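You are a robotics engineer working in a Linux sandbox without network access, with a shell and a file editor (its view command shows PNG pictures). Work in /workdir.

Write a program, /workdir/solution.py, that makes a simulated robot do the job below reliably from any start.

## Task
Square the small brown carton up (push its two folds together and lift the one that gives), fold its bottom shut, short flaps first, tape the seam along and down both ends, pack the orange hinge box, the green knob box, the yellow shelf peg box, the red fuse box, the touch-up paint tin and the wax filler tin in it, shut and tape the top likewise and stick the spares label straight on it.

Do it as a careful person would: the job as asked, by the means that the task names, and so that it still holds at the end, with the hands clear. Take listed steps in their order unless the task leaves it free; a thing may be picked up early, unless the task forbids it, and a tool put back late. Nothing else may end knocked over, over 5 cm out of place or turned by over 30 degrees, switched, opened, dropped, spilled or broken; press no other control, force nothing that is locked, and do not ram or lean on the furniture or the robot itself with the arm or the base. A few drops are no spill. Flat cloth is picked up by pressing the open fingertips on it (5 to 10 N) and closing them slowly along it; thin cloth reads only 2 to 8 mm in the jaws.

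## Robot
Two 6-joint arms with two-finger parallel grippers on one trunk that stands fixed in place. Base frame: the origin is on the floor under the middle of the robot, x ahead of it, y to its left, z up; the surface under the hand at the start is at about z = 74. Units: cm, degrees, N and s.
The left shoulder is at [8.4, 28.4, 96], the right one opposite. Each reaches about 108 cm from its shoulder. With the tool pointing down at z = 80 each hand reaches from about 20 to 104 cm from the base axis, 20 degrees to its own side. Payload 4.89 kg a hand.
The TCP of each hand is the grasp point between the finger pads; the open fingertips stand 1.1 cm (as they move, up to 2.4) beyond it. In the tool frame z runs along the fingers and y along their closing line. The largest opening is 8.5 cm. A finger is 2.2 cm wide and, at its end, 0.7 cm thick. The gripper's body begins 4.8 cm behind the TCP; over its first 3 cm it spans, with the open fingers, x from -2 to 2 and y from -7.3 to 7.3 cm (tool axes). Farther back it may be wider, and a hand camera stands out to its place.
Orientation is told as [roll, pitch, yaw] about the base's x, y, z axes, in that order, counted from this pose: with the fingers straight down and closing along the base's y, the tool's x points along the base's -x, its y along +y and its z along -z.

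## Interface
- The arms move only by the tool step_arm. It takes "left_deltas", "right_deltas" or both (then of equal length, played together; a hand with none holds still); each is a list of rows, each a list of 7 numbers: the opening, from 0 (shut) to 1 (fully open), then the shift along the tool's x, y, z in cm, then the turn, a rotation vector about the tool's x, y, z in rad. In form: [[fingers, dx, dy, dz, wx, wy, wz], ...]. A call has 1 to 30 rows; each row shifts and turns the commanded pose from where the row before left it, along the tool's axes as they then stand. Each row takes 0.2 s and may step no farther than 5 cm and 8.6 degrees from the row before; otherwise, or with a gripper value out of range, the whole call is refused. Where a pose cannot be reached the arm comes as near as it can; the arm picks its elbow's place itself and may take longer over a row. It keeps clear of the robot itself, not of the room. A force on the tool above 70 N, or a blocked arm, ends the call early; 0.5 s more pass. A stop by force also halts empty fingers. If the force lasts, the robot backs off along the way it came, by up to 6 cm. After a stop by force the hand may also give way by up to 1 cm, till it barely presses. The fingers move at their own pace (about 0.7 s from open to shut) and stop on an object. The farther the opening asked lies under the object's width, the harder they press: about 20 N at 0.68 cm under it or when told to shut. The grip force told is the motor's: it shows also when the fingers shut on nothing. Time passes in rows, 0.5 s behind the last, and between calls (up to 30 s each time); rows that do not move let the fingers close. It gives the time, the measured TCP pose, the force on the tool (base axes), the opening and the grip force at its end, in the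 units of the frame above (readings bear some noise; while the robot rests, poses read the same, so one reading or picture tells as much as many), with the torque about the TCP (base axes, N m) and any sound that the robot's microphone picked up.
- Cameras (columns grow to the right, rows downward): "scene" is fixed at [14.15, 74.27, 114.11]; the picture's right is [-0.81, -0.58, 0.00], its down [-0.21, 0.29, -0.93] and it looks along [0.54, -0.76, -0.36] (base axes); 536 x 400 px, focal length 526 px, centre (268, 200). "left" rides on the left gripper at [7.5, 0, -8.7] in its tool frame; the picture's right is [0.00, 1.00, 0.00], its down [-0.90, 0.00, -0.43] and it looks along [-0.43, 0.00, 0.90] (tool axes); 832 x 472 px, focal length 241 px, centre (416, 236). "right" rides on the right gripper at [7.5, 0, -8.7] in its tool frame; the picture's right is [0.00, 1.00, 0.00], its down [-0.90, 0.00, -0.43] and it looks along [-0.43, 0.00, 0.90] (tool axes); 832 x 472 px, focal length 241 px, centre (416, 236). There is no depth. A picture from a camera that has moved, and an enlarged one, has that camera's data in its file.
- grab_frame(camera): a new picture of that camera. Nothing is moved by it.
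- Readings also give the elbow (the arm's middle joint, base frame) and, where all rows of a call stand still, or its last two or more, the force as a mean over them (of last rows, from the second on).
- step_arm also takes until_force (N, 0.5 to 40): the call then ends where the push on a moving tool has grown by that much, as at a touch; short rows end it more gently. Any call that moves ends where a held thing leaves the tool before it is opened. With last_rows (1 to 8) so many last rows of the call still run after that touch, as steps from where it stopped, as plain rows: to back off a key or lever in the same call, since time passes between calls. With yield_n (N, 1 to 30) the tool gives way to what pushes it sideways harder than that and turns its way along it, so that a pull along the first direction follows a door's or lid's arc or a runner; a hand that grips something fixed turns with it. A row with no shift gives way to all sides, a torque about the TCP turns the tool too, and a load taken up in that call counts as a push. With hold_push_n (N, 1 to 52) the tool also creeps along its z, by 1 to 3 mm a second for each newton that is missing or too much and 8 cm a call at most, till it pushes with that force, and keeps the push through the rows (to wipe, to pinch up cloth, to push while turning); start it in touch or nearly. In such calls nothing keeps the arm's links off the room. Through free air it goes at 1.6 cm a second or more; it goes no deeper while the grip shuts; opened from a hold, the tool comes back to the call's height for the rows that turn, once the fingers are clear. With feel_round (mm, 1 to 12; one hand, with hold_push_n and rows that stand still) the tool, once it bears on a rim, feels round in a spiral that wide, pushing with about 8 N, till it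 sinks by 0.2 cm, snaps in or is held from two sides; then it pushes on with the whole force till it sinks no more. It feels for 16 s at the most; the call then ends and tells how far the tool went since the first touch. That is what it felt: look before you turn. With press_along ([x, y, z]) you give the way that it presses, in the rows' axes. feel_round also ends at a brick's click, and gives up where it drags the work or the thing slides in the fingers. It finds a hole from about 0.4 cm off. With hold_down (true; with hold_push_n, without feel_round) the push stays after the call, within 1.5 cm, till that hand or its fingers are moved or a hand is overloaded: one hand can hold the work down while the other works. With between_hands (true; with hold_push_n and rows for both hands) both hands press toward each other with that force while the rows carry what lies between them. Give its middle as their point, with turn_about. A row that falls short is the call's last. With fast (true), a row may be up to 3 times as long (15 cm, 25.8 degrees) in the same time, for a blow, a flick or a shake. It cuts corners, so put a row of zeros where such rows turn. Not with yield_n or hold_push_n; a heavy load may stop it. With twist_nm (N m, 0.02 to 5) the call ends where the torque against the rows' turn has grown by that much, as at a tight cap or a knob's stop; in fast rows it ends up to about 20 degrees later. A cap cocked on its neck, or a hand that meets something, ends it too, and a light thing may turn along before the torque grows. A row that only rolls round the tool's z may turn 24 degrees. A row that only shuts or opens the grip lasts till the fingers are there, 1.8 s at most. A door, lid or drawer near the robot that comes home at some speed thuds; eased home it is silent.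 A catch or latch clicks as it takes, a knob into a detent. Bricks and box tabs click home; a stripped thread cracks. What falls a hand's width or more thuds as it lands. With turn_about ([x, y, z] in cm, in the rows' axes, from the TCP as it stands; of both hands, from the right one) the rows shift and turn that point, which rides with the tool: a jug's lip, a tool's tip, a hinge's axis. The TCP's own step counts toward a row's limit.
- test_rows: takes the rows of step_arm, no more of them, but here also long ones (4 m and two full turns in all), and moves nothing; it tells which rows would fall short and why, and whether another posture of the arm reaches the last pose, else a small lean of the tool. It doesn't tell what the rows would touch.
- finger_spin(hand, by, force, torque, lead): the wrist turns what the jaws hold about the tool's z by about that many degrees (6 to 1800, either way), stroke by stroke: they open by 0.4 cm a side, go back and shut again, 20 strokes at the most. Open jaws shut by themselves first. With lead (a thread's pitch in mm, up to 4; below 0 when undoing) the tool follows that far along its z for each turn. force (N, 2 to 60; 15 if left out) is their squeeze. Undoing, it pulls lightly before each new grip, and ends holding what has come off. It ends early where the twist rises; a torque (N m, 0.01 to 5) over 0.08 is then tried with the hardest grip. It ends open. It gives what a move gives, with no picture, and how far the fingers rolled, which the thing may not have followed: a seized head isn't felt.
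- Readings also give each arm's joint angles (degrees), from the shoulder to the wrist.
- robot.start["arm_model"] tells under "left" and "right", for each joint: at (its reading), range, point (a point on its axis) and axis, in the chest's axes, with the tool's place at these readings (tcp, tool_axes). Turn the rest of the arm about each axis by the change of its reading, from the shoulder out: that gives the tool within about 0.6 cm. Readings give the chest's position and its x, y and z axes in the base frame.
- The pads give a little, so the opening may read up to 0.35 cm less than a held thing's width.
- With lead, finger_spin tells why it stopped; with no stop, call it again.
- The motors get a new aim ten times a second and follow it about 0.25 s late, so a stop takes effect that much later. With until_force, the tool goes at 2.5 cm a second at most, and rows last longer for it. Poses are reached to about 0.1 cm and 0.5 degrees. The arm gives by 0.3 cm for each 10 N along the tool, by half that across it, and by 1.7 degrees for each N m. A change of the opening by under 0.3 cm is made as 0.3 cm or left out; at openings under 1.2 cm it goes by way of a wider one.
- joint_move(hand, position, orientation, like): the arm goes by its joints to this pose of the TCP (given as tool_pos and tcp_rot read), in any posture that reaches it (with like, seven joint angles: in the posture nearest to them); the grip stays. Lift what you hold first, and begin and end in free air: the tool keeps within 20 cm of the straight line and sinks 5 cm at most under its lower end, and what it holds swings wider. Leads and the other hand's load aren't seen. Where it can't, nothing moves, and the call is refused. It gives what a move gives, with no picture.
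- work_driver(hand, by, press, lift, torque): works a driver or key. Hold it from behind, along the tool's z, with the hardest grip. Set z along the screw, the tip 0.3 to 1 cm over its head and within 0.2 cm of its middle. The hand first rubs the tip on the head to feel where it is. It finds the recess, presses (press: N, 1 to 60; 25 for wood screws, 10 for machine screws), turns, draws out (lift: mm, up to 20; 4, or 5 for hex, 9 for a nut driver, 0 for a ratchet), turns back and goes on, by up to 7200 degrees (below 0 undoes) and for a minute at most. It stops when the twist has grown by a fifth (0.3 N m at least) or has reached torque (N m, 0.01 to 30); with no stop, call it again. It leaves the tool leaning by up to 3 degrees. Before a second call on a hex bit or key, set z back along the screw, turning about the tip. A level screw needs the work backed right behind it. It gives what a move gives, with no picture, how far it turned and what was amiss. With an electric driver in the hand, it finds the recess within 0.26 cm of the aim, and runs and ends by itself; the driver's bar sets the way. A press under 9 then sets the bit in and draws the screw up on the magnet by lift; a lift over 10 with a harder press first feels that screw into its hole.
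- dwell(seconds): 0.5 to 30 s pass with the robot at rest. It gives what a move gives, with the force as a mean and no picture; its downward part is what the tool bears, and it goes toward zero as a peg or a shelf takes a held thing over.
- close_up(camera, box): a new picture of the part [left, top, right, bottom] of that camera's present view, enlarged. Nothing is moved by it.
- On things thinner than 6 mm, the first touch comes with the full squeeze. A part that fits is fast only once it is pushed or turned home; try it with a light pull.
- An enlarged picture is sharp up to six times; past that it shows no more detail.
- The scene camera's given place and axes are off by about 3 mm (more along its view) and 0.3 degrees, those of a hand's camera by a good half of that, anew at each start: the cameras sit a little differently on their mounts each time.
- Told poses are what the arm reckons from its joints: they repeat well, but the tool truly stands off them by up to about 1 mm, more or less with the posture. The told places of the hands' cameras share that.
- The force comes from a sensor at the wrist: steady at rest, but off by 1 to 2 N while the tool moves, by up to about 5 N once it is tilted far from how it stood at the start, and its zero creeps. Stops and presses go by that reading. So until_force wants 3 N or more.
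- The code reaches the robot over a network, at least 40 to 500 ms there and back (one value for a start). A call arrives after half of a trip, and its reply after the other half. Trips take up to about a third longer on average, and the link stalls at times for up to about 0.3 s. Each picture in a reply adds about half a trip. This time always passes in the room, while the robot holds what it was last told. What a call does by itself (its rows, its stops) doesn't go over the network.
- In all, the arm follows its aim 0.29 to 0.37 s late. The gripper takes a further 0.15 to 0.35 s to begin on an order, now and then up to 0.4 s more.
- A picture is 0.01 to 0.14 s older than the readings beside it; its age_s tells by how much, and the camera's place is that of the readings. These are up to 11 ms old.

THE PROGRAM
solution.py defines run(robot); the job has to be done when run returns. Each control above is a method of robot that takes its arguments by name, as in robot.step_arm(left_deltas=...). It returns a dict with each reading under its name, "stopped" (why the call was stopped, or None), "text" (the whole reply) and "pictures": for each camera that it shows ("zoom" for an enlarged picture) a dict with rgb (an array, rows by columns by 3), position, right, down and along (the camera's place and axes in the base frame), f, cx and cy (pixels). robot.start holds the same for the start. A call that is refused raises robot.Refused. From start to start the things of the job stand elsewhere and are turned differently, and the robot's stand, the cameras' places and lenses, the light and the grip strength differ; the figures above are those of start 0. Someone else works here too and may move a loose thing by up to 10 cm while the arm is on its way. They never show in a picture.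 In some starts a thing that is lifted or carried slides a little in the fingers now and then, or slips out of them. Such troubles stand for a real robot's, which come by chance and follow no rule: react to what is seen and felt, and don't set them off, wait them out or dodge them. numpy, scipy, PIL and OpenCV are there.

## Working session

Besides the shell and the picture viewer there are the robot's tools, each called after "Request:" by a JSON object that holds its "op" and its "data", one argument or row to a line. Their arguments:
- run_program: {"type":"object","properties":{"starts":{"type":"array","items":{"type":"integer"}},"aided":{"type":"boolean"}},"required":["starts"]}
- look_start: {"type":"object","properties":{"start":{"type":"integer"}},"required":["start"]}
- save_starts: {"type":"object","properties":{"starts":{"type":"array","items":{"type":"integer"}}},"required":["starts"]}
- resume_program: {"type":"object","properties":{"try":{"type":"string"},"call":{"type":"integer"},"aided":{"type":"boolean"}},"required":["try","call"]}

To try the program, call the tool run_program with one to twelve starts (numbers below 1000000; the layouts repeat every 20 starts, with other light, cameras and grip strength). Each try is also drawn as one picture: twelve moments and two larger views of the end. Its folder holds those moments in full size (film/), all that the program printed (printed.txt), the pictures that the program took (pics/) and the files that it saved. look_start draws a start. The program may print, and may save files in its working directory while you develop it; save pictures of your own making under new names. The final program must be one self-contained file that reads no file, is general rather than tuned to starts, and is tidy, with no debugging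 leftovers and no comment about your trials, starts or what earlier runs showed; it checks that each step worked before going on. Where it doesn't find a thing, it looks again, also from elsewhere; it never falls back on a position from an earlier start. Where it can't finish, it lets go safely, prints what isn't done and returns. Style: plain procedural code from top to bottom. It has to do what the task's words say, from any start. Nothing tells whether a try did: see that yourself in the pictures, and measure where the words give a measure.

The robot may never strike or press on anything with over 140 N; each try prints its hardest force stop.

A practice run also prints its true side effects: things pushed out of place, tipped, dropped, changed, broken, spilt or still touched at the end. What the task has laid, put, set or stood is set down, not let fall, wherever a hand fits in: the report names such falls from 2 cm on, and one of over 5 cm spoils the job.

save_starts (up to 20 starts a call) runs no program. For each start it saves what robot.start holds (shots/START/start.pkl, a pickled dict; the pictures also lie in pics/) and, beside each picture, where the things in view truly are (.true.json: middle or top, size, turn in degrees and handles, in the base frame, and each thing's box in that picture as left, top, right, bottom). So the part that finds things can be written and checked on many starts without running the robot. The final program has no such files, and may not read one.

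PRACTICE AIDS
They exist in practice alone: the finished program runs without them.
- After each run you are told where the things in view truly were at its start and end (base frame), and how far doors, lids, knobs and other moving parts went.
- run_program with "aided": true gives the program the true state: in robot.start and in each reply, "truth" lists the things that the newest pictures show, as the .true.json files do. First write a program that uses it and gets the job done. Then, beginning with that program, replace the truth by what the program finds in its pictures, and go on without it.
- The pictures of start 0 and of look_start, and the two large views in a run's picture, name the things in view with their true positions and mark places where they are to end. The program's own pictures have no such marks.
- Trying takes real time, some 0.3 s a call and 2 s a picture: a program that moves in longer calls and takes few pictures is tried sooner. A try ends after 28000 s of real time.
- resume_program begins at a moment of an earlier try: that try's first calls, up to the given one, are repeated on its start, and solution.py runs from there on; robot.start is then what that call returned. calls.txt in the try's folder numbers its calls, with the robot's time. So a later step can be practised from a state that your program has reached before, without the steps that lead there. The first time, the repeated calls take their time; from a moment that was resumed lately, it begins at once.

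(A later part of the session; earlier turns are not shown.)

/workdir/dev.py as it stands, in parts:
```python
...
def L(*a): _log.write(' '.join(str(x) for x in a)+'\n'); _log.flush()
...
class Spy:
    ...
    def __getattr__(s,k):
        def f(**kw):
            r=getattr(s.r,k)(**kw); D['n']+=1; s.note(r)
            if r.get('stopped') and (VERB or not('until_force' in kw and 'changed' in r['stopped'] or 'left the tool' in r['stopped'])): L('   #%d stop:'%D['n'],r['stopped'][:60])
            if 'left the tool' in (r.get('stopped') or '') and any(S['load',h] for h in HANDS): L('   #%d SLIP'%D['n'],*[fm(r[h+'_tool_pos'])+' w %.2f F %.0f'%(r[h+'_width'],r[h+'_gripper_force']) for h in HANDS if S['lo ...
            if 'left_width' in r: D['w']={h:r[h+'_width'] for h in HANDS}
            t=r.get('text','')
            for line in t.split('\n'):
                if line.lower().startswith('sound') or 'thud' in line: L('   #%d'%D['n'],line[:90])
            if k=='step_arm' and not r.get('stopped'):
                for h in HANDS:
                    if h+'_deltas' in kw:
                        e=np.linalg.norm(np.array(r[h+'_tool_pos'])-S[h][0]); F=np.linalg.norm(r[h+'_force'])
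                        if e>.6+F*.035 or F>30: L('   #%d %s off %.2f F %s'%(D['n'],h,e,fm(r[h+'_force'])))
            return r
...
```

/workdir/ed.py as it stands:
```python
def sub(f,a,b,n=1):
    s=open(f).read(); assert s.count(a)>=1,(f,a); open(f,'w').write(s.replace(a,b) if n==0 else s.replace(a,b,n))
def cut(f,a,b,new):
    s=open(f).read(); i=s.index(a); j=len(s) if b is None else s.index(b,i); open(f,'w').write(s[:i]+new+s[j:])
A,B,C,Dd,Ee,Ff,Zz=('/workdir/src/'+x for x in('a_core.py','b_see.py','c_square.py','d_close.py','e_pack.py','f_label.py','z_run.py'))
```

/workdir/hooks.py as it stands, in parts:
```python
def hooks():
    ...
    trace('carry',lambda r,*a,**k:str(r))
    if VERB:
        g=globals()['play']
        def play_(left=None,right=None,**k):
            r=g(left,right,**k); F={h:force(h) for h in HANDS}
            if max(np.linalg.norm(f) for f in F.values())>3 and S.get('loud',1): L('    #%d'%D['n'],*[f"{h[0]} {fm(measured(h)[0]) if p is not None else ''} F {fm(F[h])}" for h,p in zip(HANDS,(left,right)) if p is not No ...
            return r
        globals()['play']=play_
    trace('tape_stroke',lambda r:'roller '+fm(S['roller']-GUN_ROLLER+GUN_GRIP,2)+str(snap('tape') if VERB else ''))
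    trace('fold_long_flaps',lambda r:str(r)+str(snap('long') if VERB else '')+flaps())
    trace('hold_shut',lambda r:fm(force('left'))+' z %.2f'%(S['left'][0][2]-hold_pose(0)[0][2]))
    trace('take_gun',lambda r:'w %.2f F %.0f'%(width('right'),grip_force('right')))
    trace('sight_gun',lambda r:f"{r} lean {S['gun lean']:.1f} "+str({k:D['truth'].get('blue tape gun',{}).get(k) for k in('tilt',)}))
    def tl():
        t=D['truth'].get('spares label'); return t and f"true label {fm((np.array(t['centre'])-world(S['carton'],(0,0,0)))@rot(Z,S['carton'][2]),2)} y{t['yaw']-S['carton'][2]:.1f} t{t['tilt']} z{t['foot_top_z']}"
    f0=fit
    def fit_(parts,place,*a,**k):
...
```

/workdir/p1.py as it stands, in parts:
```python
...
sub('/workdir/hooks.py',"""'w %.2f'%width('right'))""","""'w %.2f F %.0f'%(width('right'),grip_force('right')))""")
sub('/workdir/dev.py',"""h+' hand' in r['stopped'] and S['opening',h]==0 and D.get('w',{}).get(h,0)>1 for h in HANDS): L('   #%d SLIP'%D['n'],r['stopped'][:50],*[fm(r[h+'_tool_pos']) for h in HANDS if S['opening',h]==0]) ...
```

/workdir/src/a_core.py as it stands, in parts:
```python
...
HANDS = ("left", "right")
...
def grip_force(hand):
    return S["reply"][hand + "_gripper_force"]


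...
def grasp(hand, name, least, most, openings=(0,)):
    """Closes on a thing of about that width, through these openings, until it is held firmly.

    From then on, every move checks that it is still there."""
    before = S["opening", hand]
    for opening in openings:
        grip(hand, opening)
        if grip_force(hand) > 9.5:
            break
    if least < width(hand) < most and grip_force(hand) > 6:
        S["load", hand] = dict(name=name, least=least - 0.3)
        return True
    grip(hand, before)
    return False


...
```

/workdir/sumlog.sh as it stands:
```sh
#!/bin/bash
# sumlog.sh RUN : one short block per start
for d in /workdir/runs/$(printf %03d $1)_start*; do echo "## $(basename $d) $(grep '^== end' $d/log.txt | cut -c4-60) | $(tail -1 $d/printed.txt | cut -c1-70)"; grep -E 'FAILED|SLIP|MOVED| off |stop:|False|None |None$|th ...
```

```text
truly, at the start (base frame, cm): small brown carton middle [75.7, 15.8, 74.2], turned -64.0 degrees; orange hinge box middle [92.5, 55.6, 75.8], turned -13.0 degrees; small brown carton inside top [71.7, 13.9, 81.6], turned -64.0 degrees; green knob box middle [78.0, 38.7, 75.8], turned -25.0 degrees; yellow shelf peg box middle [93.3, 21.1, 75.3], turned -13.0 degrees; red fuse box middle [92.7, 29.6, 75.4], turned -66.0 degrees; touch-up paint tin middle [65.8, 32.4, 76.0], turned -48.0 degrees; wax filler tin middle [90.1, 46.6, 75.2], turned -169.0 degrees; spares label middle [94.5, -33.6, 81.5], turned -100.0 degrees; small brown carton back bottom flap middle [74.2, -1.0, 75.1], turned to 0.0 degrees (shut 90.0, open 0.0); small brown carton front bottom flap middle [67.8, 12.0, 74.2], turned to 0.0 degrees (shut 90.0, open 0.0); small brown carton left bottom flap middle [66.7, 15.1, 74.8], turned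 to 0.0 degrees (shut 90.0, open 0.0); small brown carton back wall middle [82.1, 2.8, 75.1], turned to 178.0 degrees (shut 90.0, open 0.0); blue tape gun middle [79.6, -18.4, 76.9], turned -9.0 degrees; small brown carton left wall middle [74.2, 18.8, 74.8], turned to 2.0 degrees (shut 90.0, open 0.0); small brown carton left top flap middle [81.7, 22.5, 74.8], turned to 0.0 degrees (shut 90.0, open 0.0)
truly, at the end (base frame, cm): small brown carton middle [81.4, 4.4, 79.2], turned -91.0 degrees; spares label middle [70.7, 4.3, 84.5], turned 1.0 degrees; small brown carton right top flap middle [73.9, -2.6, 83.9], turned to 89.9 degrees (shut 90.0, open 0.0); small brown carton left top flap middle [74.1, 11.4, 83.9], turned to 89.9 degrees (shut 90.0, open 0.0); small brown carton back top flap middle [70.2, 4.4, 84.3], turned to 90.3 degrees (shut 90.0, open 0.0); small brown carton front top flap middle [77.7, 4.4, 84.3], turned to 90.2 degrees (shut 90.0, open 0.0); small brown carton left wall middle [74.1, 15.1, 79.2], turned to 89.5 degrees (shut 90.0, open 0.0); small brown carton right wall middle [73.9, -6.3, 79.2], turned to 89.5 degrees (shut 90.0, open 0.0); small brown carton back wall middle [66.6, 4.5, 79.2], turned to 90.5 degrees (shut 90.0, open 0.0); blue tape gun middle [81.2, -19.0, 76.9], turned -13.0 degrees
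truly, parts that move: small brown carton back bottom flap turns from 90 (shut) to 0 (open) degrees: 0 at the start, 0 to 90.3 on the way, 90 at the end; small brown carton front bottom flap turns from 90 (shut) to 0 (open) degrees: 0 at the start, 0 to 90.3 on the way, 90 at the end; small brown carton left bottom flap turns from 90 (shut) to 0 (open) degrees: 0 at the start, 0 to 172 on the way, 89.7 at the end; small brown carton back wall turns from 90 (shut) to 0 (open) degrees: 178 at the start, 45 to 178 on the way, 90.5 at the end; small brown carton left wall turns from 90 (shut) to 0 (open) degrees: 2 at the start, 2 to 135 on the way, 89.5 at the end; small brown carton left top flap turns from 90 (shut) to 0 (open) degrees: 0 at the start, 0 to 152.9 on the way, 89.9 at the end; small brown carton back top flap turns from 90 (shut) to 0 (open) degrees: 0 at the start, 0 to 90.3 on the way, 90.3 at the end; small brown carton right wall turns from 90 (shut) to 0 (open) degrees: 2 at the start, 2 to 135 on the way, 89.5 at the end
Trouble at the step 'pack it': the green knob box slipped out of the fingers.
Trouble at the step 'pack it': the touch-up paint tin slipped out of the fingers.
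The carton is packed, taped and labelled.

start 74: the program ran to its end; ended at 1143 s after 610 calls; force stops 0; side effects: none; picture: runs/058_start74/film.png
truly, at the start (base frame, cm): small brown carton middle [68.5, 19.4, 74.2], turned -75.0 degrees; orange hinge box middle [92.5, 39.9, 75.8], turned -120.0 degrees; small brown carton inside top [64.2, 18.3, 81.6], turned -75.0 degrees; green knob box middle [75.1, 46.4, 75.8], turned 102.0 degrees; yellow shelf peg box middle [68.5, 38.7, 75.3], turned 5.0 degrees; red fuse box middle [89.1, 22.3, 75.4], turned 97.0 degrees; touch-up paint tin middle [81.3, 37.6, 76.0], turned -142.0 degrees; wax filler tin middle [88.2, 55.5, 75.2], turned 39.0 degrees; spares label middle [66.3, -30.7, 81.5], turned -103.0 degrees; small brown carton back bottom flap middle [63.8, 3.2, 75.1], turned to 0.0 degrees (shut 90.0, open 0.0); small brown carton right bottom flap middle [65.0, 0.1, 74.4], turned to -0.0 degrees (shut 90.0, open 0.0); small brown carton back wall middle [72.2, 5.4, 75.1], turned to 178.0 degrees (shut 90.0, open 0.0); small brown carton right wall middle [73.1, 2.3, 74.4], turned to 2.0 degrees (shut 90.0, open 0.0); blue tape gun middle [74.1, -15.2, 76.9], turned 3.0 degrees; small brown carton front bottom flap middle [60.0, 17.1, 74.2], turned to 0.0 degrees (shut 90.0, open 0.0); small brown carton left bottom flap middle [59.5, 20.4, 74.8], turned to 0.0 degrees (shut 90.0, open 0.0)
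truly, at the end (base frame, cm): small brown carton middle [77.4, 7.4, 79.2], turned -89.0 degrees; spares label middle [66.5, 7.2, 84.5], turned 1.0 degrees; small brown carton right top flap middle [70.2, 0.5, 83.9], turned to 90.0 degrees (shut 90.0, open 0.0); small brown carton left top flap middle [69.8, 14.5, 83.9], turned to 90.0 degrees (shut 90.0, open 0.0); small brown carton front top flap middle [73.8, 7.3, 84.3], turned to 90.2 degrees (shut 90.0, open 0.0); small brown carton back top flap middle [66.3, 7.6, 84.3], turned to 90.3 degrees (shut 90.0, open 0.0); small brown carton right wall middle [70.1, -3.2, 79.2], turned to 91.4 degrees (shut 90.0, open 0.0); small brown carton left wall middle [69.9, 18.2, 79.2], turned to 91.4 degrees (shut 90.0, open 0.0); small brown carton back wall middle [62.6, 7.6, 79.2], turned to 88.6 degrees (shut 90.0, open 0.0); blue tape gun middle [74.5, -14.9, 76.9], turned 1.0 degrees; label dispenser middle [67.7, -31.1, 77.7], turned -104.0 degrees
truly, parts that move: small brown carton back bottom flap turns from 90 (shut) to 0 (open) degrees: 0 at the start, 0 to 90.3 on the way, 90 at the end; small brown carton right bottom flap turns from 90 (shut) to 0 (open) degrees: -0 at the start, -0 to 161.2 on the way, 89.7 at the end; small brown carton back wall turns from 90 (shut) to 0 (open) degrees: 178 at the start, 45 to 178 on the way, 88.6 at the end; small brown carton right wall turns from 90 (shut) to 0 (open) degrees: 2 at the start, 2 to 135 on the way, 91.4 at the end; small brown carton front bottom flap turns from 90 (shut) to 0 (open) degrees: 0 at the start, 0 to 90.3 on the way, 90 at the end; small brown carton left bottom flap turns from 90 (shut) to 0 (open) degrees: 0 at the start, 0 to 164 on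 the way, 89.7 at the end; small brown carton left wall turns from 90 (shut) to 0 (open) degrees: 2 at the start, 2 to 135 on the way, 91.4 at the end; small brown carton left top flap turns from 90 (shut) to 0 (open) degrees: 0 at the start, 0 to 152.9 on the way, 90 at the end
The carton is packed, taped and labelled.

start 75: the program ran to its end; ended at 1258 s after 627 calls; force stops 0; side effects: none; picture: runs/058_start75/film.png
truly, at the start (base frame, cm): small brown carton middle [79.6, 13.4, 74.2], turned -105.0 degrees; orange hinge box middle [77.4, 58.9, 75.8], turned 129.0 degrees; small brown carton inside top [75.3, 14.5, 81.6], turned -105.0 degrees; green knob box middle [85.3, 44.8, 75.8], turned 113.0 degrees; yellow shelf peg box middle [91.5, 34.7, 75.3], turned 86.0 degrees; red fuse box middle [99.2, 44.5, 75.4], turned 85.0 degrees; touch-up paint tin middle [93.6, 55.7, 76.0], turned 7.0 degrees; wax filler tin middle [77.2, 35.8, 75.2], turned -39.0 degrees; spares label middle [76.8, -34.4, 81.5], turned -76.0 degrees; small brown carton right bottom flap middle [66.8, -1.5, 74.4], turned to -0.0 degrees (shut 90.0, open 0.0); small brown carton back bottom flap middle [67.3, 1.7, 75.1], turned to 0.0 degrees (shut 90.0, open 0.0); small brown carton back wall middle [75.7, -0.6, 75.1], turned to 178.0 degrees (shut 90.0, open 0.0); small brown carton back top flap middle [84.1, -2.9, 75.1], turned to 0.0 degrees (shut 90.0, open 0.0); blue tape gun middle [86.1, -19.0, 76.9], turned 5.0 degrees; small brown carton front bottom flap middle [71.1, 15.7, 74.2], turned to 0.0 degrees (shut 90.0, open 0.0); small brown carton left bottom flap middle [72.4, 18.7, 74.8], turned to 0.0 degrees (shut 90.0, open 0.0)
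truly, at the end (base frame, cm): small brown carton middle [81.5, 3.7, 79.2], turned -90.0 degrees; spares label middle [70.8, 3.1, 84.5], turned 1.0 degrees; small brown carton left top flap middle [74.0, 10.6, 83.9], turned to 89.9 degrees (shut 90.0, open 0.0); small brown carton right top flap middle [74.1, -3.3, 83.9], turned to 89.9 degrees (shut 90.0, open 0.0); small brown carton front top flap middle [77.8, 3.7, 84.3], turned to 90.2 degrees (shut 90.0, open 0.0); small brown carton back top flap middle [70.3, 3.6, 84.3], turned to 90.3 degrees (shut 90.0, open 0.0); small brown carton left wall middle [74.0, 14.3, 79.2], turned to 89.8 degrees (shut 90.0, open 0.0); small brown carton right wall middle [74.1, -7.0, 79.2], turned to 89.8 degrees (shut 90.0, open 0.0); small brown carton back wall middle [66.6, 3.6, 79.2], turned to 90.2 degrees (shut 90.0, open 0.0); blue tape gun middle [87.9, -19.2, 76.9], turned 3.0 degrees; label dispenser middle [78.2, -34.0, 77.7], turned -76.0 degrees
truly, parts that move: small brown carton right bottom flap turns from 90 (shut) to 0 (open) degrees: -0 at the start, -0 to 151.9 on the way, 89.7 at the end; small brown carton back bottom flap turns from 90 (shut) to 0 (open) degrees: 0 at the start, 0 to 90.3 on the way, 90 at the end; small brown carton back wall turns from 90 (shut) to 0 (open) degrees: 178 at the start, 45 to 178 on the way, 90.2 at the end; small brown carton back top flap turns from 90 (shut) to 0 (open) degrees: 0 at the start, -0.4 to 90.3 on the way, 90.3 at the end; small brown carton front bottom flap turns from 90 (shut) to 0 (open) degrees: 0 at the start, 0 to 90.3 on the way, 90 at the end; small brown carton left bottom flap turns from 90 (shut) to 0 (open) degrees: 0 at the start, 0 to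 172 on the way, 89.7 at the end; small brown carton left wall turns from 90 (shut) to 0 (open) degrees: 2 at the start, 2 to 135 on the way, 89.8 at the end; small brown carton left top flap turns from 90 (shut) to 0 (open) degrees: 0 at the start, 0 to 153 on the way, 89.9 at the end
Trouble at the step 'pack it': the wax filler tin slipped out of the fingers.
The carton is packed, taped and labelled.

start 76: the program ran to its end; ended at 1459 s after 678 calls; force stops 0; side effects: none; picture: runs/058_start76/film.png
truly, at the start (base frame, cm): small brown carton middle [75.6, 22.6, 74.2], turned -88.0 degrees; orange hinge box middle [63.8, 60.0, 75.8], turned 153.0 degrees; small brown carton inside top [71.1, 22.4, 81.6], turned -88.0 degrees; green knob box middle [79.9, 39.6, 75.8], turned 65.0 degrees; yellow shelf peg box middle [63.0, 48.0, 75.3], turned -162.0 degrees; red fuse box middle [93.0, 19.9, 75.4], turned 149.0 degrees; touch-up paint tin middle [68.0, 38.5, 76.0], turned -4.0 degrees; wax filler tin middle [82.3, 53.0, 75.2], turned 58.0 degrees; spares label middle [75.5, -29.0, 81.5], turned -118.0 degrees; small brown carton back bottom flap middle [67.5, 7.7, 75.1], turned to 0.0 degrees (shut 90.0, open 0.0); small brown carton right bottom flap middle [68.0, 4.5, 74.4], turned to -0.0 degrees (shut 90.0, open 0.0); small brown carton back wall middle [76.2, 8.1, 75.1], turned to 178.0 degrees (shut 90.0, open 0.0); small brown carton front bottom flap middle [66.8, 22.2, 74.2], turned to 0.0 degrees (shut 90.0, open 0.0); small brown carton left bottom flap middle [67.1, 25.5, 74.8], turned to 0.0 degrees (shut 90.0, open 0.0); blue tape gun middle [76.2, -11.9, 76.9], turned 0.0 degrees; small brown carton back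 top flap middle [85.0, 8.5, 75.1], turned to 0.0 degrees (shut 90.0, open 0.0)
truly, at the end (base frame, cm): small brown carton middle [81.4, 9.5, 79.2], turned -89.0 degrees; spares label middle [70.5, 9.4, 84.5], turned 1.0 degrees; small brown carton right top flap middle [74.1, 2.6, 83.9], turned to 89.9 degrees (shut 90.0, open 0.0); small brown carton left top flap middle [73.8, 16.6, 83.9], turned to 89.9 degrees (shut 90.0, open 0.0); small brown carton front top flap middle [77.7, 9.4, 84.3], turned to 90.1 degrees (shut 90.0, open 0.0); small brown carton back top flap middle [70.2, 9.7, 84.3], turned to 90.3 degrees (shut 90.0, open 0.0); small brown carton left wall middle [73.8, 20.3, 79.2], turned to 91.4 degrees (shut 90.0, open 0.0); small brown carton right wall middle [74.0, -1.1, 79.2], turned to 91.4 degrees (shut 90.0, open 0.0); blue tape gun middle [76.9, -10.8, 76.9], turned -2.0 degrees; small brown carton back wall middle [66.5, 9.7, 79.2], turned to 88.6 degrees (shut 90.0, open 0.0); small brown carton back bottom flap middle [70.2, 9.7, 74.2], turned to 90.0 degrees (shut 90.0, open 0.0); label dispenser middle [76.8, -29.7, 77.7], turned -118.0 degrees; carton leaflet middle [109.0, 15.6, 87.3], turned -90.0 degrees
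truly, parts that move: small brown carton back bottom flap turns from 90 (shut) to 0 (open) degrees: 0 at the start, 0 to 90.4 on the way, 90 at the end; small brown carton right bottom flap turns from 90 (shut) to 0 (open) degrees: -0 at the start, -0 to 161.2 on the way, 89.7 at the end; small brown carton back wall turns from 90 (shut) to 0 (open) degrees: 178 at the start, 45 to 178 on the way, 88.6 at the end; small brown carton front bottom flap turns from 90 (shut) to 0 (open) degrees: 0 at the start, 0 to 90.4 on the way, 90 at the end; small brown carton left bottom flap turns from 90 (shut) to 0 (open) degrees: 0 at the start, 0 to 165.5 on the way, 89.7 at the end; small brown carton back top flap turns from 90 (shut) to 0 (open) degrees: 0 at the start, 0 to 90.3 on the way, 90.3 at the end; small brown carton left wall turns from 90 (shut) to 0 (open) degrees: 2 at the start, 2 to 135 on the way, 91.4 at the end; small brown carton left top flap turns from 90 (shut) to 0 (open) degrees: 0 at the start, 0 to 153.1 on the way, 89.9 at the end
Trouble at the step 'pack it': the green knob box slipped out of the fingers.
The carton is packed, taped and labelled.

start 77: the program ran to its end; ended at 1335 s after 639 calls; force stops 0; side effects: none; picture: runs/058_start77/film.png
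truly, at the start (base frame, cm): orange hinge box middle [59.4, 34.6, 75.8], turned -135.0 degrees; small brown carton inside top [70.2, 11.5, 81.6], turned -93.0 degrees; green knob box middle [56.2, 51.4, 75.8], turned -60.0 degrees; yellow shelf peg box middle [80.4, 45.7, 75.3], turned -167.0 degrees; red fuse box middle [72.5, 28.2, 75.4], turned -29.0 degrees; touch-up paint tin middle [80.1, 58.2, 76.0], turned 41.0 degrees; wax filler tin middle [84.5, 36.1, 75.2], turned -127.0 degrees; spares label middle [74.6, -36.1, 81.5], turned -83.0 degrees; small brown carton back bottom flap middle [65.2, -2.8, 75.1], turned to 0.0 degrees (shut 90.0, open 0.0); small brown carton back wall middle [73.9, -3.2, 75.1], turned to 178.0 degrees (shut 90.0, open 0.0); small brown carton front bottom flap middle [65.9, 11.7, 74.2], turned to 0.0 degrees (shut 90.0, open 0.0); blue tape gun middle [71.4, -19.8, 76.9], turned -14.0 degrees; small brown carton left bottom flap middle [66.5, 14.9, 74.8], turned to 0.0 degrees (shut 90.0, open 0.0); small brown carton back top flap middle [82.7, -3.6, 75.1], turned to 0.0 degrees (shut 90.0, open 0.0); small brown carton left wall middle [74.8, 14.5, 74.8], turned to 2.0 degrees (shut 90.0, open 0.0); small brown carton front top flap middle [83.4, 10.8, 74.2], turned to 0.0 degrees (shut 90.0, open 0.0)
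truly, at the end (base frame, cm): small brown carton middle [77.3, 3.6, 79.2], turned -89.0 degrees; spares label middle [66.5, 3.2, 84.5], turned 1.0 degrees; small brown carton right top flap middle [70.0, -3.4, 83.9], turned to 89.9 degrees (shut 90.0, open 0.0); small brown carton left top flap middle [69.7, 10.6, 83.9], turned to 89.9 degrees (shut 90.0, open 0.0); small brown carton front top flap middle [73.6, 3.5, 84.3], turned to 90.1 degrees (shut 90.0, open 0.0); small brown carton back top flap middle [66.1, 3.7, 84.3], turned to 90.3 degrees (shut 90.0, open 0.0); small brown carton left wall middle [69.7, 14.3, 79.2], turned to 91.1 degrees (shut 90.0, open 0.0); small brown carton right wall middle [70.0, -7.1, 79.2], turned to 91.1 degrees (shut 90.0, open 0.0); small brown carton back wall middle [62.4, 3.7, 79.2], turned to 88.9 degrees (shut 90.0, open 0.0); blue tape gun middle [72.1, -20.5, 76.9], turned -15.0 degrees; label dispenser middle [76.0, -35.9, 77.7], turned -83.0 degrees; carton leaflet middle [103.8, 12.9, 87.3], turned -93.0 degrees
truly, parts that move: small brown carton back bottom flap turns from 90 (shut) to 0 (open) degrees: 0 at the start, 0 to 90.4 on the way, 90 at the end; small brown carton back wall turns from 90 (shut) to 0 (open) degrees: 178 at the start, 45 to 178 on the way, 88.9 at the end; small brown carton front bottom flap turns from 90 (shut) to 0 (open) degrees: 0 at the start, 0 to 90.3 on the way, 90 at the end; small brown carton left bottom flap turns from 90 (shut) to 0 (open) degrees: 0 at the start, 0 to 165.4 on the way, 89.7 at the end; small brown carton back top flap turns from 90 (shut) to 0 (open) degrees: 0 at the start, 0 to 90.3 on the way, 90.3 at the end; small brown carton left wall turns from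 90 (shut) to 0 (open) degrees: 2 at the start, 2 to 135 on the way, 91.1 at the end; small brown carton front top flap turns from 90 (shut) to 0 (open) degrees: 0 at the start, 0 to 90.3 on the way, 90.1 at the end; small brown carton left top flap turns from 90 (shut) to 0 (open) degrees: 0 at the start, 0 to 153 on the way, 89.9 at the end
Trouble at the step 'find the things': the carton, the tape gun or the label was not found.
The carton is packed, taped and labelled.

start 78: the program ran to its end; ended at 574 s after 368 calls; force stops 2, the hardest at 70 N; side effects: spares gun on the floor; picture: runs/058_start78/film.png
truly, at the start (base frame, cm): small brown carton middle [71.0, 18.4, 74.2], turned -124.0 degrees; orange hinge box middle [67.4, 49.8, 75.8], turned -93.0 degrees; small brown carton inside top [67.3, 20.9, 81.6], turned -124.0 degrees; green knob box middle [75.6, 35.6, 75.8], turned -49.0 degrees; yellow shelf peg box middle [58.4, 48.6, 75.3], turned -100.0 degrees; red fuse box middle [66.2, 37.6, 75.4], turned 173.0 degrees; touch-up paint tin middle [86.3, 33.4, 76.0], turned 158.0 degrees; wax filler tin middle [55.4, 31.8, 75.2], turned 23.0 degrees; spares label middle [74.1, -30.7, 81.5], turned -111.0 degrees; small brown carton back wall middle [62.9, 6.4, 75.1], turned to 178.0 degrees (shut 90.0, open 0.0); small brown carton back bottom flap middle [55.6, 11.3, 75.1], turned to 0.0 degrees (shut 90.0, open 0.0); small brown carton right bottom flap middle [54.1, 8.4, 74.4], turned to -0.0 degrees (shut 90.0, open 0.0); small brown carton back top flap middle [70.2, 1.5, 75.1], turned to 0.0 degrees (shut 90.0, open 0.0); small brown carton front bottom flap middle [63.7, 23.3, 74.2], turned to 0.0 degrees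 (shut 90.0, open 0.0); blue tape gun middle [72.5, -16.8, 76.9], turned 3.0 degrees; small brown carton left wall middle [72.8, 21.1, 74.8], turned to 2.0 degrees (shut 90.0, open 0.0)
truly, at the end (base frame, cm): small brown carton middle [77.7, 7.5, 86.4], turned 91.0 degrees; orange hinge box middle [67.4, 49.8, 75.8], turned -93.0 degrees; small brown carton inside top [70.2, 7.4, 90.9], turned 91.0 degrees; green knob box middle [75.6, 35.6, 75.8], turned -49.0 degrees; yellow shelf peg box middle [58.4, 48.6, 75.3], turned -100.0 degrees; red fuse box middle [66.2, 37.6, 75.4], turned 173.0 degrees; touch-up paint tin middle [86.3, 33.4, 76.0], turned 158.0 degrees; wax filler tin middle [55.4, 31.8, 75.2], turned 23.0 degrees; spares label middle [74.1, -30.8, 81.5], turned -111.0 degrees; small brown carton left bottom flap middle [70.3, 0.4, 91.0], turned to 91.9 degrees (shut 90.0, open 0.0); small brown carton back bottom flap middle [66.5, 7.4, 91.4], turned to 90.5 degrees (shut 90.0, open 0.0); small brown carton left wall middle [70.4, -3.3, 86.4], turned to 89.6 degrees (shut 90.0, open 0.0); small brown carton front bottom flap middle [74.0, 7.4, 91.4], turned to 90.4 degrees (shut 90.0, open 0.0); small brown carton back wall middle [62.8, 7.3, 86.4], turned to 90.4 degrees (shut 90.0, open 0.0); small brown carton right bottom flap middle [70.1, 14.4, 90.9], turned to 92.6 degrees (shut 90.0, open 0.0)
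truly, parts that move: small brown carton back wall turns from 90 (shut) to 0 (open) degrees: 178 at the start, 45 to 178 on the way, 90.4 at the end; small brown carton back bottom flap turns from 90 (shut) to 0 (open) degrees: 0 at the start, 0 to 90.6 on the way, 90.5 at the end; small brown carton right bottom flap turns from 90 (shut) to 0 (open) degrees: -0 at the start, -0 to 169.8 on the way, 92.6 at the end; small brown carton back top flap turns from 90 (shut) to 0 (open) degrees: 0 at the start, -0.3 to 1.2 on the way, 1.2 at the end; small brown carton front bottom flap turns from 90 (shut) to 0 (open) degrees: 0 at the start, 0 to 90.5 on the way, 90.4 at the end; small brown carton left wall turns from 90 (shut) to 0 (open) degrees: 2 at the start, 2 to 135 on the way, 89.6 at the end; small brown carton left top flap turns from 90 (shut) to 0 (open) degrees: 0 at the start, 0 to 0 on the way, 0 at the end; small brown carton left bottom flap turns from 90 (shut) to 0 (open) degrees: 0 at the start, 0 to 156.4 on the way, 91.9 at the end
Trouble at the step 'tape the bottom': the tape gun slipped out of the fingers.
Trouble at the step 'tape the bottom': a hand did not get to its place (stopped in row 9 (right hand): the force on the tool passed its limit at 70 N (the readings are from after the stop); the commanded pose is now the measured one).
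Trouble at the step 'tape the bottom': the tape gun was not found.
Trouble at the step 'tape the bottom': the tape gun was not found.
Trouble at the step 'tape the bottom': the tape gun was not found.
Not done: tape the bottom; stand it upright; pack it; fold the top shut; tape the top; stick the label on.
```

```bash
cd /workdir; ./sumlog.sh 58 130 10; grep -h take_item runs/058_start*/log.txt | awk '{print $3,$5,$7,$9,$11}' | sort | awk '{printf "%s; ",$0}' | cut -c1-2500
```

```text
## 058_start64 end (call 623, clock 1218, real 1771)  | The carton is packed, taped and labelled.
   #112 SLIP 67.3,-15.8,113.2 w 2.20 F 43
   #206 SLIP 69.1,-15.3,113.3 w 2.20 F 43
   #438 SLIP 69.5,-15.9,106.0 w 2.20 F 43
   #528 SLIP 69.8,-16.0,105.9 w 2.20 F 42
## 058_start68 end (call 631, clock 1154, real 1697)  | The carton is packed, taped and labelled.
   #107 SLIP 68.9,-16.6,113.5 w 2.21 F 28
   #201 SLIP 70.1,-15.6,113.5 w 2.21 F 28
  #236 see_item wax None
   #434 SLIP 69.5,-16.2,106.3 w 2.21 F 28
   #536 SLIP 69.6,-16.0,106.1 w 2.21 F 28
## 058_start69 end (call 646, clock 1295, real 1856)  | The carton is packed, taped and labelled.
   #129 SLIP 67.8,-14.8,113.0 w 2.20 F 22
   #214 SLIP 69.5,-15.7,113.2 w 2.20 F 22
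  #250 see_item yel None
   #315 SLIP 89.0,30.5,83.9 w 3.01 F 0
FAILED #315 Failed('the green knob box slipped out of the fingers')
   #462 SLIP 69.4,-15.9,106.0 w 2.20 F 22
   #551 SLIP 69.7,-16.0,106.1 w 2.20 F 22
## 058_start70 end (call 658, clock 1173, real 1677)  | The carton is packed, taped and labelled.
  #21 see_carton 64.21,9.56,3.47 CMOVED true c 64.1,11.8,74.2 y-87.0 t0 bbf=0 rbf=-0 bw=101 btf=0 lw=79 ltf=0 rw=79
   #112 SLIP 64.4,-15.7,112.9 w 2.21 F 40
  #240 see_item ora None
   #342 MOVED touch-up paint tin [81.6, 14.8, 76.0] [78.1, 9.9, 76.0]
   #343 MOVED touch-up paint tin [78.1, 9.9, 76.0] [76.9, 8.2, 76.0]
  #351 see_item tou None
  #354 see_item tou None
  #356 see_item tou None
  #361 see_item tou None
   #473 SLIP 64.8,-15.1,105.5 w 2.21 F 40
## 058_start71 end (call 610, clock 1288, real 1851)  | The carton is packed, taped and labelled.
   #109 SLIP 72.0,-15.9,113.5 w 2.20 F 26
   #198 SLIP 73.1,-15.9,113.1 w 2.20 F 26
   #425 SLIP 73.9,-16.4,106.3 w 2.20 F 26
   #515 SLIP 73.7,-16.1,106.1 w 2.20 F 25
## 058_start72 end (call 653, clock 1180, real 1715)  | The carton is packed, taped and labelled.
   #109 SLIP 61.9,-15.9,113.9 w 2.21 F 20
   #197 SLIP 63.7,-16.0,113.8 w 2.21 F 20
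  #234 see_item ora None
   #282 MOVED orange hinge box [58.0, 44.4, 75.8] [58.7, 38.7, 75.8]
   #283 MOVED orange hinge box [58.7, 38.7, 75.8] [59.2, 35.6, 75.8]
  #368 see_item tou None
   #466 SLIP 63.6,-15.6,106.9 w 2.21 F 20
   #558 SLIP 64.4,-15.4,106.9 w 2.21 F 20
## 058_start73 end (call 663, clock 1163, real 1681)  | The carton is packed, taped and labelled.
   #119 SLIP 73.2,-15.2,113.7 w 2.20 F 31
   #214 SLIP 73.5,-14.6,113.8 w 2.20 F 31
   #311 SLIP 78.1,38.5,95.8 w 3.28 F 0
   #311 heard: thud
FAILED #311 Failed('the green knob box slipped out of the fingers')
   #365 SLIP 65.8,32.2,97.9 w 4.33 F 0
   #365 heard: thud
FAILED #365 Failed('the touch-up paint tin slipped out of the fingers')
   #473 SLIP 73.5,-14.5,106.0 w 2.20 F 30
   #568 SLIP 73.6,-14.1,106.2 w 2.20 F 31
## 058_start74 end (call 610, clock 1143, real 1623)  | The carton is packed, taped and labelled.
   #107 SLIP 67.7,-11.4,113.4 w 2.20 F 34
   #196 SLIP 69.2,-10.7,113.4 w 2.20 F 34
   #429 SLIP 70.2,-11.0,106.2 w 2.20 F 34
   #515 SLIP 70.2,-11.0,106.3 w 2.20 F 34
## 058_start75 end (call 627, clock 1258, real 1776)  | The carton is packed, taped and labelled.
   #107 SLIP 72.6,-16.3,113.2 w 2.20 F 39
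   #195 SLIP 74.0,-15.7,113.4 w 2.20 F 39
   #241 SLIP 75.4,22.9,97.9 w 4.67 F 0
   #241 heard: thud
FAILED #241 Failed('the wax filler tin slipped out of the fingers')
   #446 SLIP 73.7,-15.5,106.0 w 2.20 F 39
## 058_start76 end (call 678, clock 1459, real 1992)  | The carton is packed, taped and labelled.
   #229 SLIP 73.5,-8.8,112.9 w 2.18 F 45
   #269 MOVED wax filler tin [82.3, 53.0, 75.2] [83.5, 58.7, 75.2]
   #270 MOVED wax filler tin [83.5, 58.7, 75.2] [83.9, 60.6, 75.2]
   #341 SLIP 79.5,35.2,97.8 w 3.26 F 0
   #341 heard: thud
FAILED #341 Failed('the green knob box slipped out of the fingers')
## 058_start77 end (call 639, clock 1335, real 1893)  | The carton is packed, taped and labelled.
  #4 see_flat None
  #7 see_flat None
  #10 see_flat None
FAILED #10 Failed('the carton, the tape gun or the label was not found')
  #15 see_flat None
   #136 SLIP 68.4,-15.1,113.0 w 2.18 F 28
   #228 SLIP 69.8,-15.5,113.5 w 2.18 F 28
   #229 right off 1.13 F 0.0,-1.0,-5.4
   #230 right off 0.84 F 0.0,-0.9,-5.2
== 5 stand it upright (call 240, clock 493, real 630) {'left': (35, 'j3', 167), 'right': (-1, 'j6', 230)}
## 058_start78 end (call 368, clock 574, real 835)  | Not done: tape the bottom; stand it upright; pack it; fold the top shu
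   #121 right off 1.30 F 2.4,-1.4,4.2
   #122 right off 1.21 F 2.7,-0.7,6.2
   #123 right off 1.21 F 3.1,-0.7,5.7
   #124 right off 1.17 F 3.4,-1.2,5.3
   #125 right off 1.03 F 2.9,-4.4,10.2
   #130 right off 1.15 F 2.8,-4.1,10.3
   #131 right off 1.21 F 2.5,-2.3,11.8
   #132 right off 1.31 F 2.5,-1.8,9.0
   #133 right off 1.22 F 2.9,-1.9,12.1
   #134 right off 1.29 F 2.6,-0.5,9.7
gre 3.6 3.55 2.98 15; gre 3.6 3.55 2.98 15; gre 3.6 3.55 3.30 10; gre 3.6 3.55 3.30 12; gre 3.6 3.55 3.30 13; gre 3.6 3.56 2.98 14; gre 3.6 3.56 2.98 18; gre 3.6 3.56 2.98 18; gre 3.6 3.56 3.30 14; gre 3.6 3.56 3.30 9; gre 3.6 3.56 3.30 9; gre 3.6 3.57 3.30 10; gre 3.6 3.57 3.30 12; ora 5.0 4.88 4.38 24; ora 5.0 4.91 4.38 15; ora 5.0 4.91 4.38 18; ora 5.0 4.92 4.38 19; ora 5.0 4.93 4.70 15; ora 5.0 4.96 4.38 12; ora 5.0 4.96 4.38 13; ora 5.0 4.96 4.70 10; ora 5.0 4.96 4.70 10; ora 5.0 4.98 4.70 10; ora 5.0 4.98 4.70 11; red 3.0 2.92 2.38 23; red 3.0 2.92 2.38 24; red 3.0 2.94 2.38 12; red 3.0 2.94 2.38 13; red 3.0 2.95 2.38 16; red 3.0 2.95 2.38 17; red 3.0 2.96 2.38 15; red 3.0 2.96 2.38 18; red 3.0 2.96 2.70 11; red 3.0 2.96 2.70 12; red 3.0 2.96 2.70 12; red 3.0 2.96 2.70 9; red 3.0 2.97 2.70 12; red 3.0 3.16 2.70 15; red 5.0 4.96 4.38 17; red 5.0 4.96 4.70 12; red 5.0 4.98 4.70 10; red 5.0 5.02 4.70 11; tou 4.6 4.54 3.98 19; tou 4.6 4.55 4.30 17; tou 4.6 4.56 3.98 20; tou 4.6 4.56 4.30 17; tou 4.6 4.56 4.30 18; tou 4.6 4.56 4.30 18; tou 4.6 4.56 4.30 18; tou 4.6 4.56 4.30 18; tou 4.6 4.56 4.30 19; tou 4.6 4.56 4.30 19; tou 4.6 4.56 4.30 21; tou 4.6 4.61 4.30 17; tou 4.6 4.73 4.30 22; wax 5.0 4.90 4.70 17; wax 5.0 4.91 4.70 17; wax 5.0 4.92 4.70 18; wax 5.0 4.93 4.70 17; wax 5.0 4.95 4.70 18; wax 5.0 4.96 4.38 18; wax 5.0 4.96 4.38 20; wax 5.0 4.96 4.70 17; wax 5.0 4.96 4.70 18; wax 5.0 4.97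 4.70 18; wax 5.0 4.98 4.70 16; wax 5.0 4.98 4.70 17; yel 4.0 3.96 3.38 17; yel 5.5 5.40 4.88 16; yel 5.5 5.40 4.88 17; yel 5.5 5.40 4.88 18; yel 5.5 5.40 4.88 22; yel 5.5 5.42 4.88 14; yel 5.5 5.42 4.88 14; yel 5.5 5.43 5.20 10; yel 5.5 5.43 5.20 14; yel 5.5 5.44 4.88 12; yel 5.5 5.44 5.20 10; 
```

```bash
cd /workdir; python3 - <<'E'
from ed import *
sub('/workdir/dev.py',"""S['load',h] for h in HANDS): L('   #%d SLIP'""","""S['load',h] and h+' hand' in r['stopped'] for h in HANDS): L('   #%d SLIP'""")
sub(A,'grip_force(hand) > 9.5','grip_force(hand) > 8')
E
awk '/== 4/{c=1} c' runs/058_start78/log.txt | cut -c1-150 | head -70; echo; sed -n '1,12p' runs/058_start77/log.txt | cut -c1-170; grep -E 'sight_gun|tape_stroke' runs/058_start*/log.txt | sed 's/runs.058_start//; s/.log.txt: *//; s/sight_gun True//; s/tape_stroke//; s/{.*//' | awk '{printf "%s; ",$0}'
```

```text
== 4 tape the bottom (call 74, clock 134, real 169) 
  #77 see_carton 69.77,7.56,-3.81 true c 62.5,8.0,86.4 y-94.0 t90 bw=90 bbf=42 rbf=92 fbf=43 lw=90 lbf=87 rw=90
  #77 tape_shows False
  #80 see_gun 63.4,-18.9,3.2 hub up true [[63.2, -19.1, 76.9]] 3.0 0
  #85 take_gun w 2.20 F 22
  #87 see_carton 69.81,7.38,-3.48 true c 62.5,8.0,86.4 y-94.0 t90 rbf=92 fbf=43 lbf=87 rw=90 rtf=-0
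  #90 sight_gun True lean 42.1 {'tilt': 94}
  #93 hold_shut -0.9,-3.7,13.9 z -0.99
  #103 hold_shut -0.2,2.6,14.2 z -0.98
   #121 right off 1.30 F 2.4,-1.4,4.2
   #122 right off 1.21 F 2.7,-0.7,6.2
   #123 right off 1.21 F 3.1,-0.7,5.7
   #124 right off 1.17 F 3.4,-1.2,5.3
   #125 right off 1.03 F 2.9,-4.4,10.2
   #130 right off 1.15 F 2.8,-4.1,10.3
   #131 right off 1.21 F 2.5,-2.3,11.8
   #132 right off 1.31 F 2.5,-1.8,9.0
   #133 right off 1.22 F 2.9,-1.9,12.1
   #134 right off 1.29 F 2.6,-0.5,9.7
   #135 right off 0.35 F 3.4,-21.4,21.5
   #139 right off 0.36 F 5.5,-23.3,26.4
   #140 right off 0.50 F 5.2,-21.6,23.6
   #143 right off 0.45 F 6.6,-21.1,27.7
   #147 right off 1.90 F 2.6,0.3,2.1
  #148 tape_stroke roller 0.52,-3.54,0.00
   #149 SLIP 68.3,-13.4,113.2 w 2.88 F 20
  #159 see_carton 69.54,11.63,-6.35 CMOVED true c 62.3,12.6,86.4 y-96.0 t90 bw=90 bbf=90 rbf=92 fbf=90 lw=90 lbf=92 rw=90
  #166 carry True
  #170 see_carton 70.31,7.27,0.24 true c 63.0,7.4,86.4 y-90.0 t90 bw=90 bbf=90 rbf=92 fbf=90 lw=90 lbf=92 rw=90
  #170 tape_shows False
  #173 see_gun 68.3,-18.5,2.6 hub up true [[68.1, -18.7, 76.9]] 3.0 0
  #177 see_gun 68.2,-18.5,2.6 hub up true [[68.1, -18.7, 76.9]] 3.0 0
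  #182 take_gun w 2.20 F 22
  #184 see_carton 70.34,7.13,0.34 true c 63.0,7.4,86.4 y-90.0 t90 bbf=90 rbf=92 lbf=92 rw=90 rtf=-0
  #189 sight_gun True lean 43.5 {'tilt': 92}
  #192 hold_shut -0.9,0.7,14.5 z -1.05
  #202 hold_shut -1.2,3.6,14.7 z -1.06
  #227 tape_stroke roller -0.32,-0.02,0.00
   #228 SLIP 70.1,-10.5,113.4 w 2.20 F 22
   #229 SLIP 70.1,-21.5,110.2 w 0.00 F 18
FAILED #229 Failed('the tape gun slipped out of the fingers')
== 4 tape the bottom (call 233, clock 370, real 518) 
  #236 see_carton 70.49,8.03,-0.23 true c 63.2,8.3,86.4 y-90.0 t90 bw=90 bbf=91 rbf=94 fbf=90 lw=90 lbf=93 rw=90
  #238 see_gun 79.4,-24.9,173.9 fallen over true [[70.1, -11.7, 116.6]] 88.0 91
  #240 see_gun 79.3,-24.9,173.2 fallen over true [[70.1, -11.7, 116.6]] 88.0 91
   #245 right off 2.33 F -0.4,-1.2,-2.3
   #246 right off 1.71 F -0.4,-1.4,-2.1
   #247 right off 1.35 F -0.2,-1.3,-2.6
   #248 stop: stopped in row 9 (right hand): the force on the tool passed 
FAILED #248 Failed('a hand did not get to its place (stopped in row 9 (right hand): the force on the tool passed its limit at 70 N (the readings are f
   #250 stop: stopped in row 5 (right hand): the force on the tool passed 
== 4 tape the bottom (call 250, clock 400, real 550) {'left': (65, 'j3', 247), 'right': (-1, 'j3', 245)}
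  #254 see_carton 70.47,8.03,-0.55 true c 63.2,8.3,86.4 y-90.0 t90 bbf=91 rbf=94 fbf=90 lw=90 lbf=93 rw=90
   #255 heard: thud, thud
  #260 see_carton 70.52,9.88,0.21 CMOVED true c 63.2,10.1,86.4 y-90.0 t90 bw=90 bbf=91 rbf=94 fbf=90 lw=90 lbf=93 rw=90
  #260 tape_shows True
  #260 tape_shows False
  #267 carry True
  #270 see_carton 70.23,7.43,50.75 true c 65.6,1.9,86.4 y-39.0 t90 bw=90 bbf=90 rbf=94 fbf=90 lw=90 lbf=93 rw=90
  #277 carry True
  #280 see_carton 70.01,7.26,-49.83 true c 74.9,1.7,86.4 y40.0 t90 bw=90 bbf=90 rbf=93 fbf=90 lw=90 lbf=92 rw=90
  #287 carry True
  #291 see_carton 70.13,7.31,0.84 true c 77.7,7.5,86.4 y91.0 t90 bw=90 bbf=90 rbf=93 fbf=90 lw=90 lbf=92 rw=90
  #291 tape_shows False
  #293 see_gun None None true [[70.6, -6.2, 112.1]] -46.0 91
  #296 see_gun None None true [[70.6, -6.2, 112.1]] -46.0 91
  #299 see_gun None None true [[70.6, -6.2, 112.1]] -46.0 91
  #302 see_gun None None true [[70.6, -6.2, 112.1]] -46.0 91
FAILED #302 Failed('the tape gun was not found')
== 4 tape the bottom (call 304, clock 495, real 688) 

== 0 find the things (call 0, clock 0, real 0) 
  #4 see_flat None
  #4 see_gun 62.2,-19.5,-13.6 hub up true [[61.9, -19.3, 76.9]] -14.0 0
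  #7 see_flat None
  #7 see_gun 62.1,-19.5,-14.1 hub up true [[61.9, -19.3, 76.9]] -14.0 0
  #10 see_flat None
  #10 see_gun 61.9,-19.5,-13.5 hub up true [[61.9, -19.3, 76.9]] -14.0 0
FAILED #10 Failed('the carton, the tape gun or the label was not found')
== 0 find the things (call 12, clock 16, real 16) 
  #15 see_flat None
  #15 see_gun 62.3,-19.6,-13.6 hub up true [[61.9, -19.3, 76.9]] -14.0 0
  #18 see_flat 74.30,4.01,-2.88
64#72  lean 35.6 ; 64#111  roller -0.41,-0.58,0.00; 64#168  lean 33.2 ; 64#205  roller -0.34,-0.52,0.00; 64#402  lean 33.2 ; 64#437  roller -0.47,-0.68,0.00; 64#494  lean 33.2 ; 64#527  roller -0.50,-0.91,0.00; 68#72  lean 42.7 ; 68#106  roller -0.28,-0.05,0.00; 68#163  lean 42.1 ; 68#200  roller -0.24,0.03,0.00; 68#397  lean 42.7 ; 68#433  roller -0.28,-0.17,0.00; 68#490  lean 44.3 ; 68#535  roller -0.48,-0.37,0.00; 69#90  lean 39.1 ; 69#128  roller -0.58,-0.29,0.00; 69#183  lean 41.1 ; 69#213  roller -0.37,-0.53,0.00; 69#422  lean 42.1 ; 69#461  roller -0.55,-0.58,0.00; 69#516  lean 42.1 ; 69#550  roller -0.56,-0.62,0.00; 70#74  lean 33.6 ; 70#111  roller -0.96,-0.06,0.00; 70#168  lean 33.2 ; 70#204  roller -0.70,-0.16,0.00; 70#434  lean 33.6 ; 70#472  roller -1.27,-0.12,0.00; 70#529  lean 34.2 ; 70#562  roller -0.77,-0.41,0.00; 71#74  lean 42.8 ; 71#108  roller -0.12,-0.46,0.00; 71#163  lean 36.0 ; 71#197  roller -0.52,-0.58,0.00; 71#394  lean 42.0 ; 71#424  roller -0.14,-0.72,0.00; 71#481  lean 43.3 ; 71#514  roller -0.28,-0.67,0.00; 72#73  lean 41.4 ; 72#108  roller 0.32,-0.56,0.00; 72#163  lean 41.8 ; 72#196  roller 0.36,-0.75,0.00; 72#432  lean 42.1 ; 72#465  roller 0.33,-0.69,0.00; 72#520  lean 42.4 ; 72#557  roller 0.45,-0.83,0.00; 73#84  lean 43.8 ; 73#118  roller -0.04,-0.45,0.00; 73#173  lean 43.0 ; 73#213  roller 0.23,-0.52,0.00; 73#435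  lean 43.1 ; 73#472  roller -0.49,-0.65,0.00; 73#529  lean 44.3 ; 73#567  roller -0.31,-0.83,0.00; 74#72  lean 42.3 ; 74#106  roller -0.06,-0.65,0.00; 74#161  lean 38.1 ; 74#195  roller -0.27,-0.77,0.00; 74#394  lean 38.1 ; 74#428  roller -0.33,-0.95,0.00; 74#483  lean 35.3 ; 74#514  roller -0.18,-1.07,0.00; 75#72  lean 34.7 ; 75#106  roller -0.16,-1.07,0.00; 75#163  lean 43.7 ; 75#194  roller -0.08,-1.17,0.00; 75#411  lean 33.6 ; 75#445  roller -0.34,-1.25,0.00; 75#502  lean 32.7 ; 75#531  roller -0.51,-1.42,0.00; 76#100  lean 33.6 ; 76#139  roller -0.19,-1.04,0.00; 76#196  lean 32.9 ; 76#228  roller -0.61,-0.46,0.00; 76#458  lean 36.9 ; 76#490  roller -0.46,-0.79,0.00; 76#547  lean 33.9 ; 76#582  roller -0.45,-0.87,0.00; 77#94  lean 36.3 ; 77#135  roller -0.58,-0.73,0.00; 77#192  lean 58.5 ; 77#227  roller -0.07,-0.72,0.00; 77#411  lean 42.5 ; 77#445  roller -0.22,-1.10,0.00; 77#502  lean 33.9 ; 77#543  roller -0.64,-1.23,0.00; 78#90  lean 42.1 ; 78#148  roller 0.52,-3.54,0.00; 78#189  lean 43.5 ; 78#227  roller -0.32,-0.02,0.00; 
```

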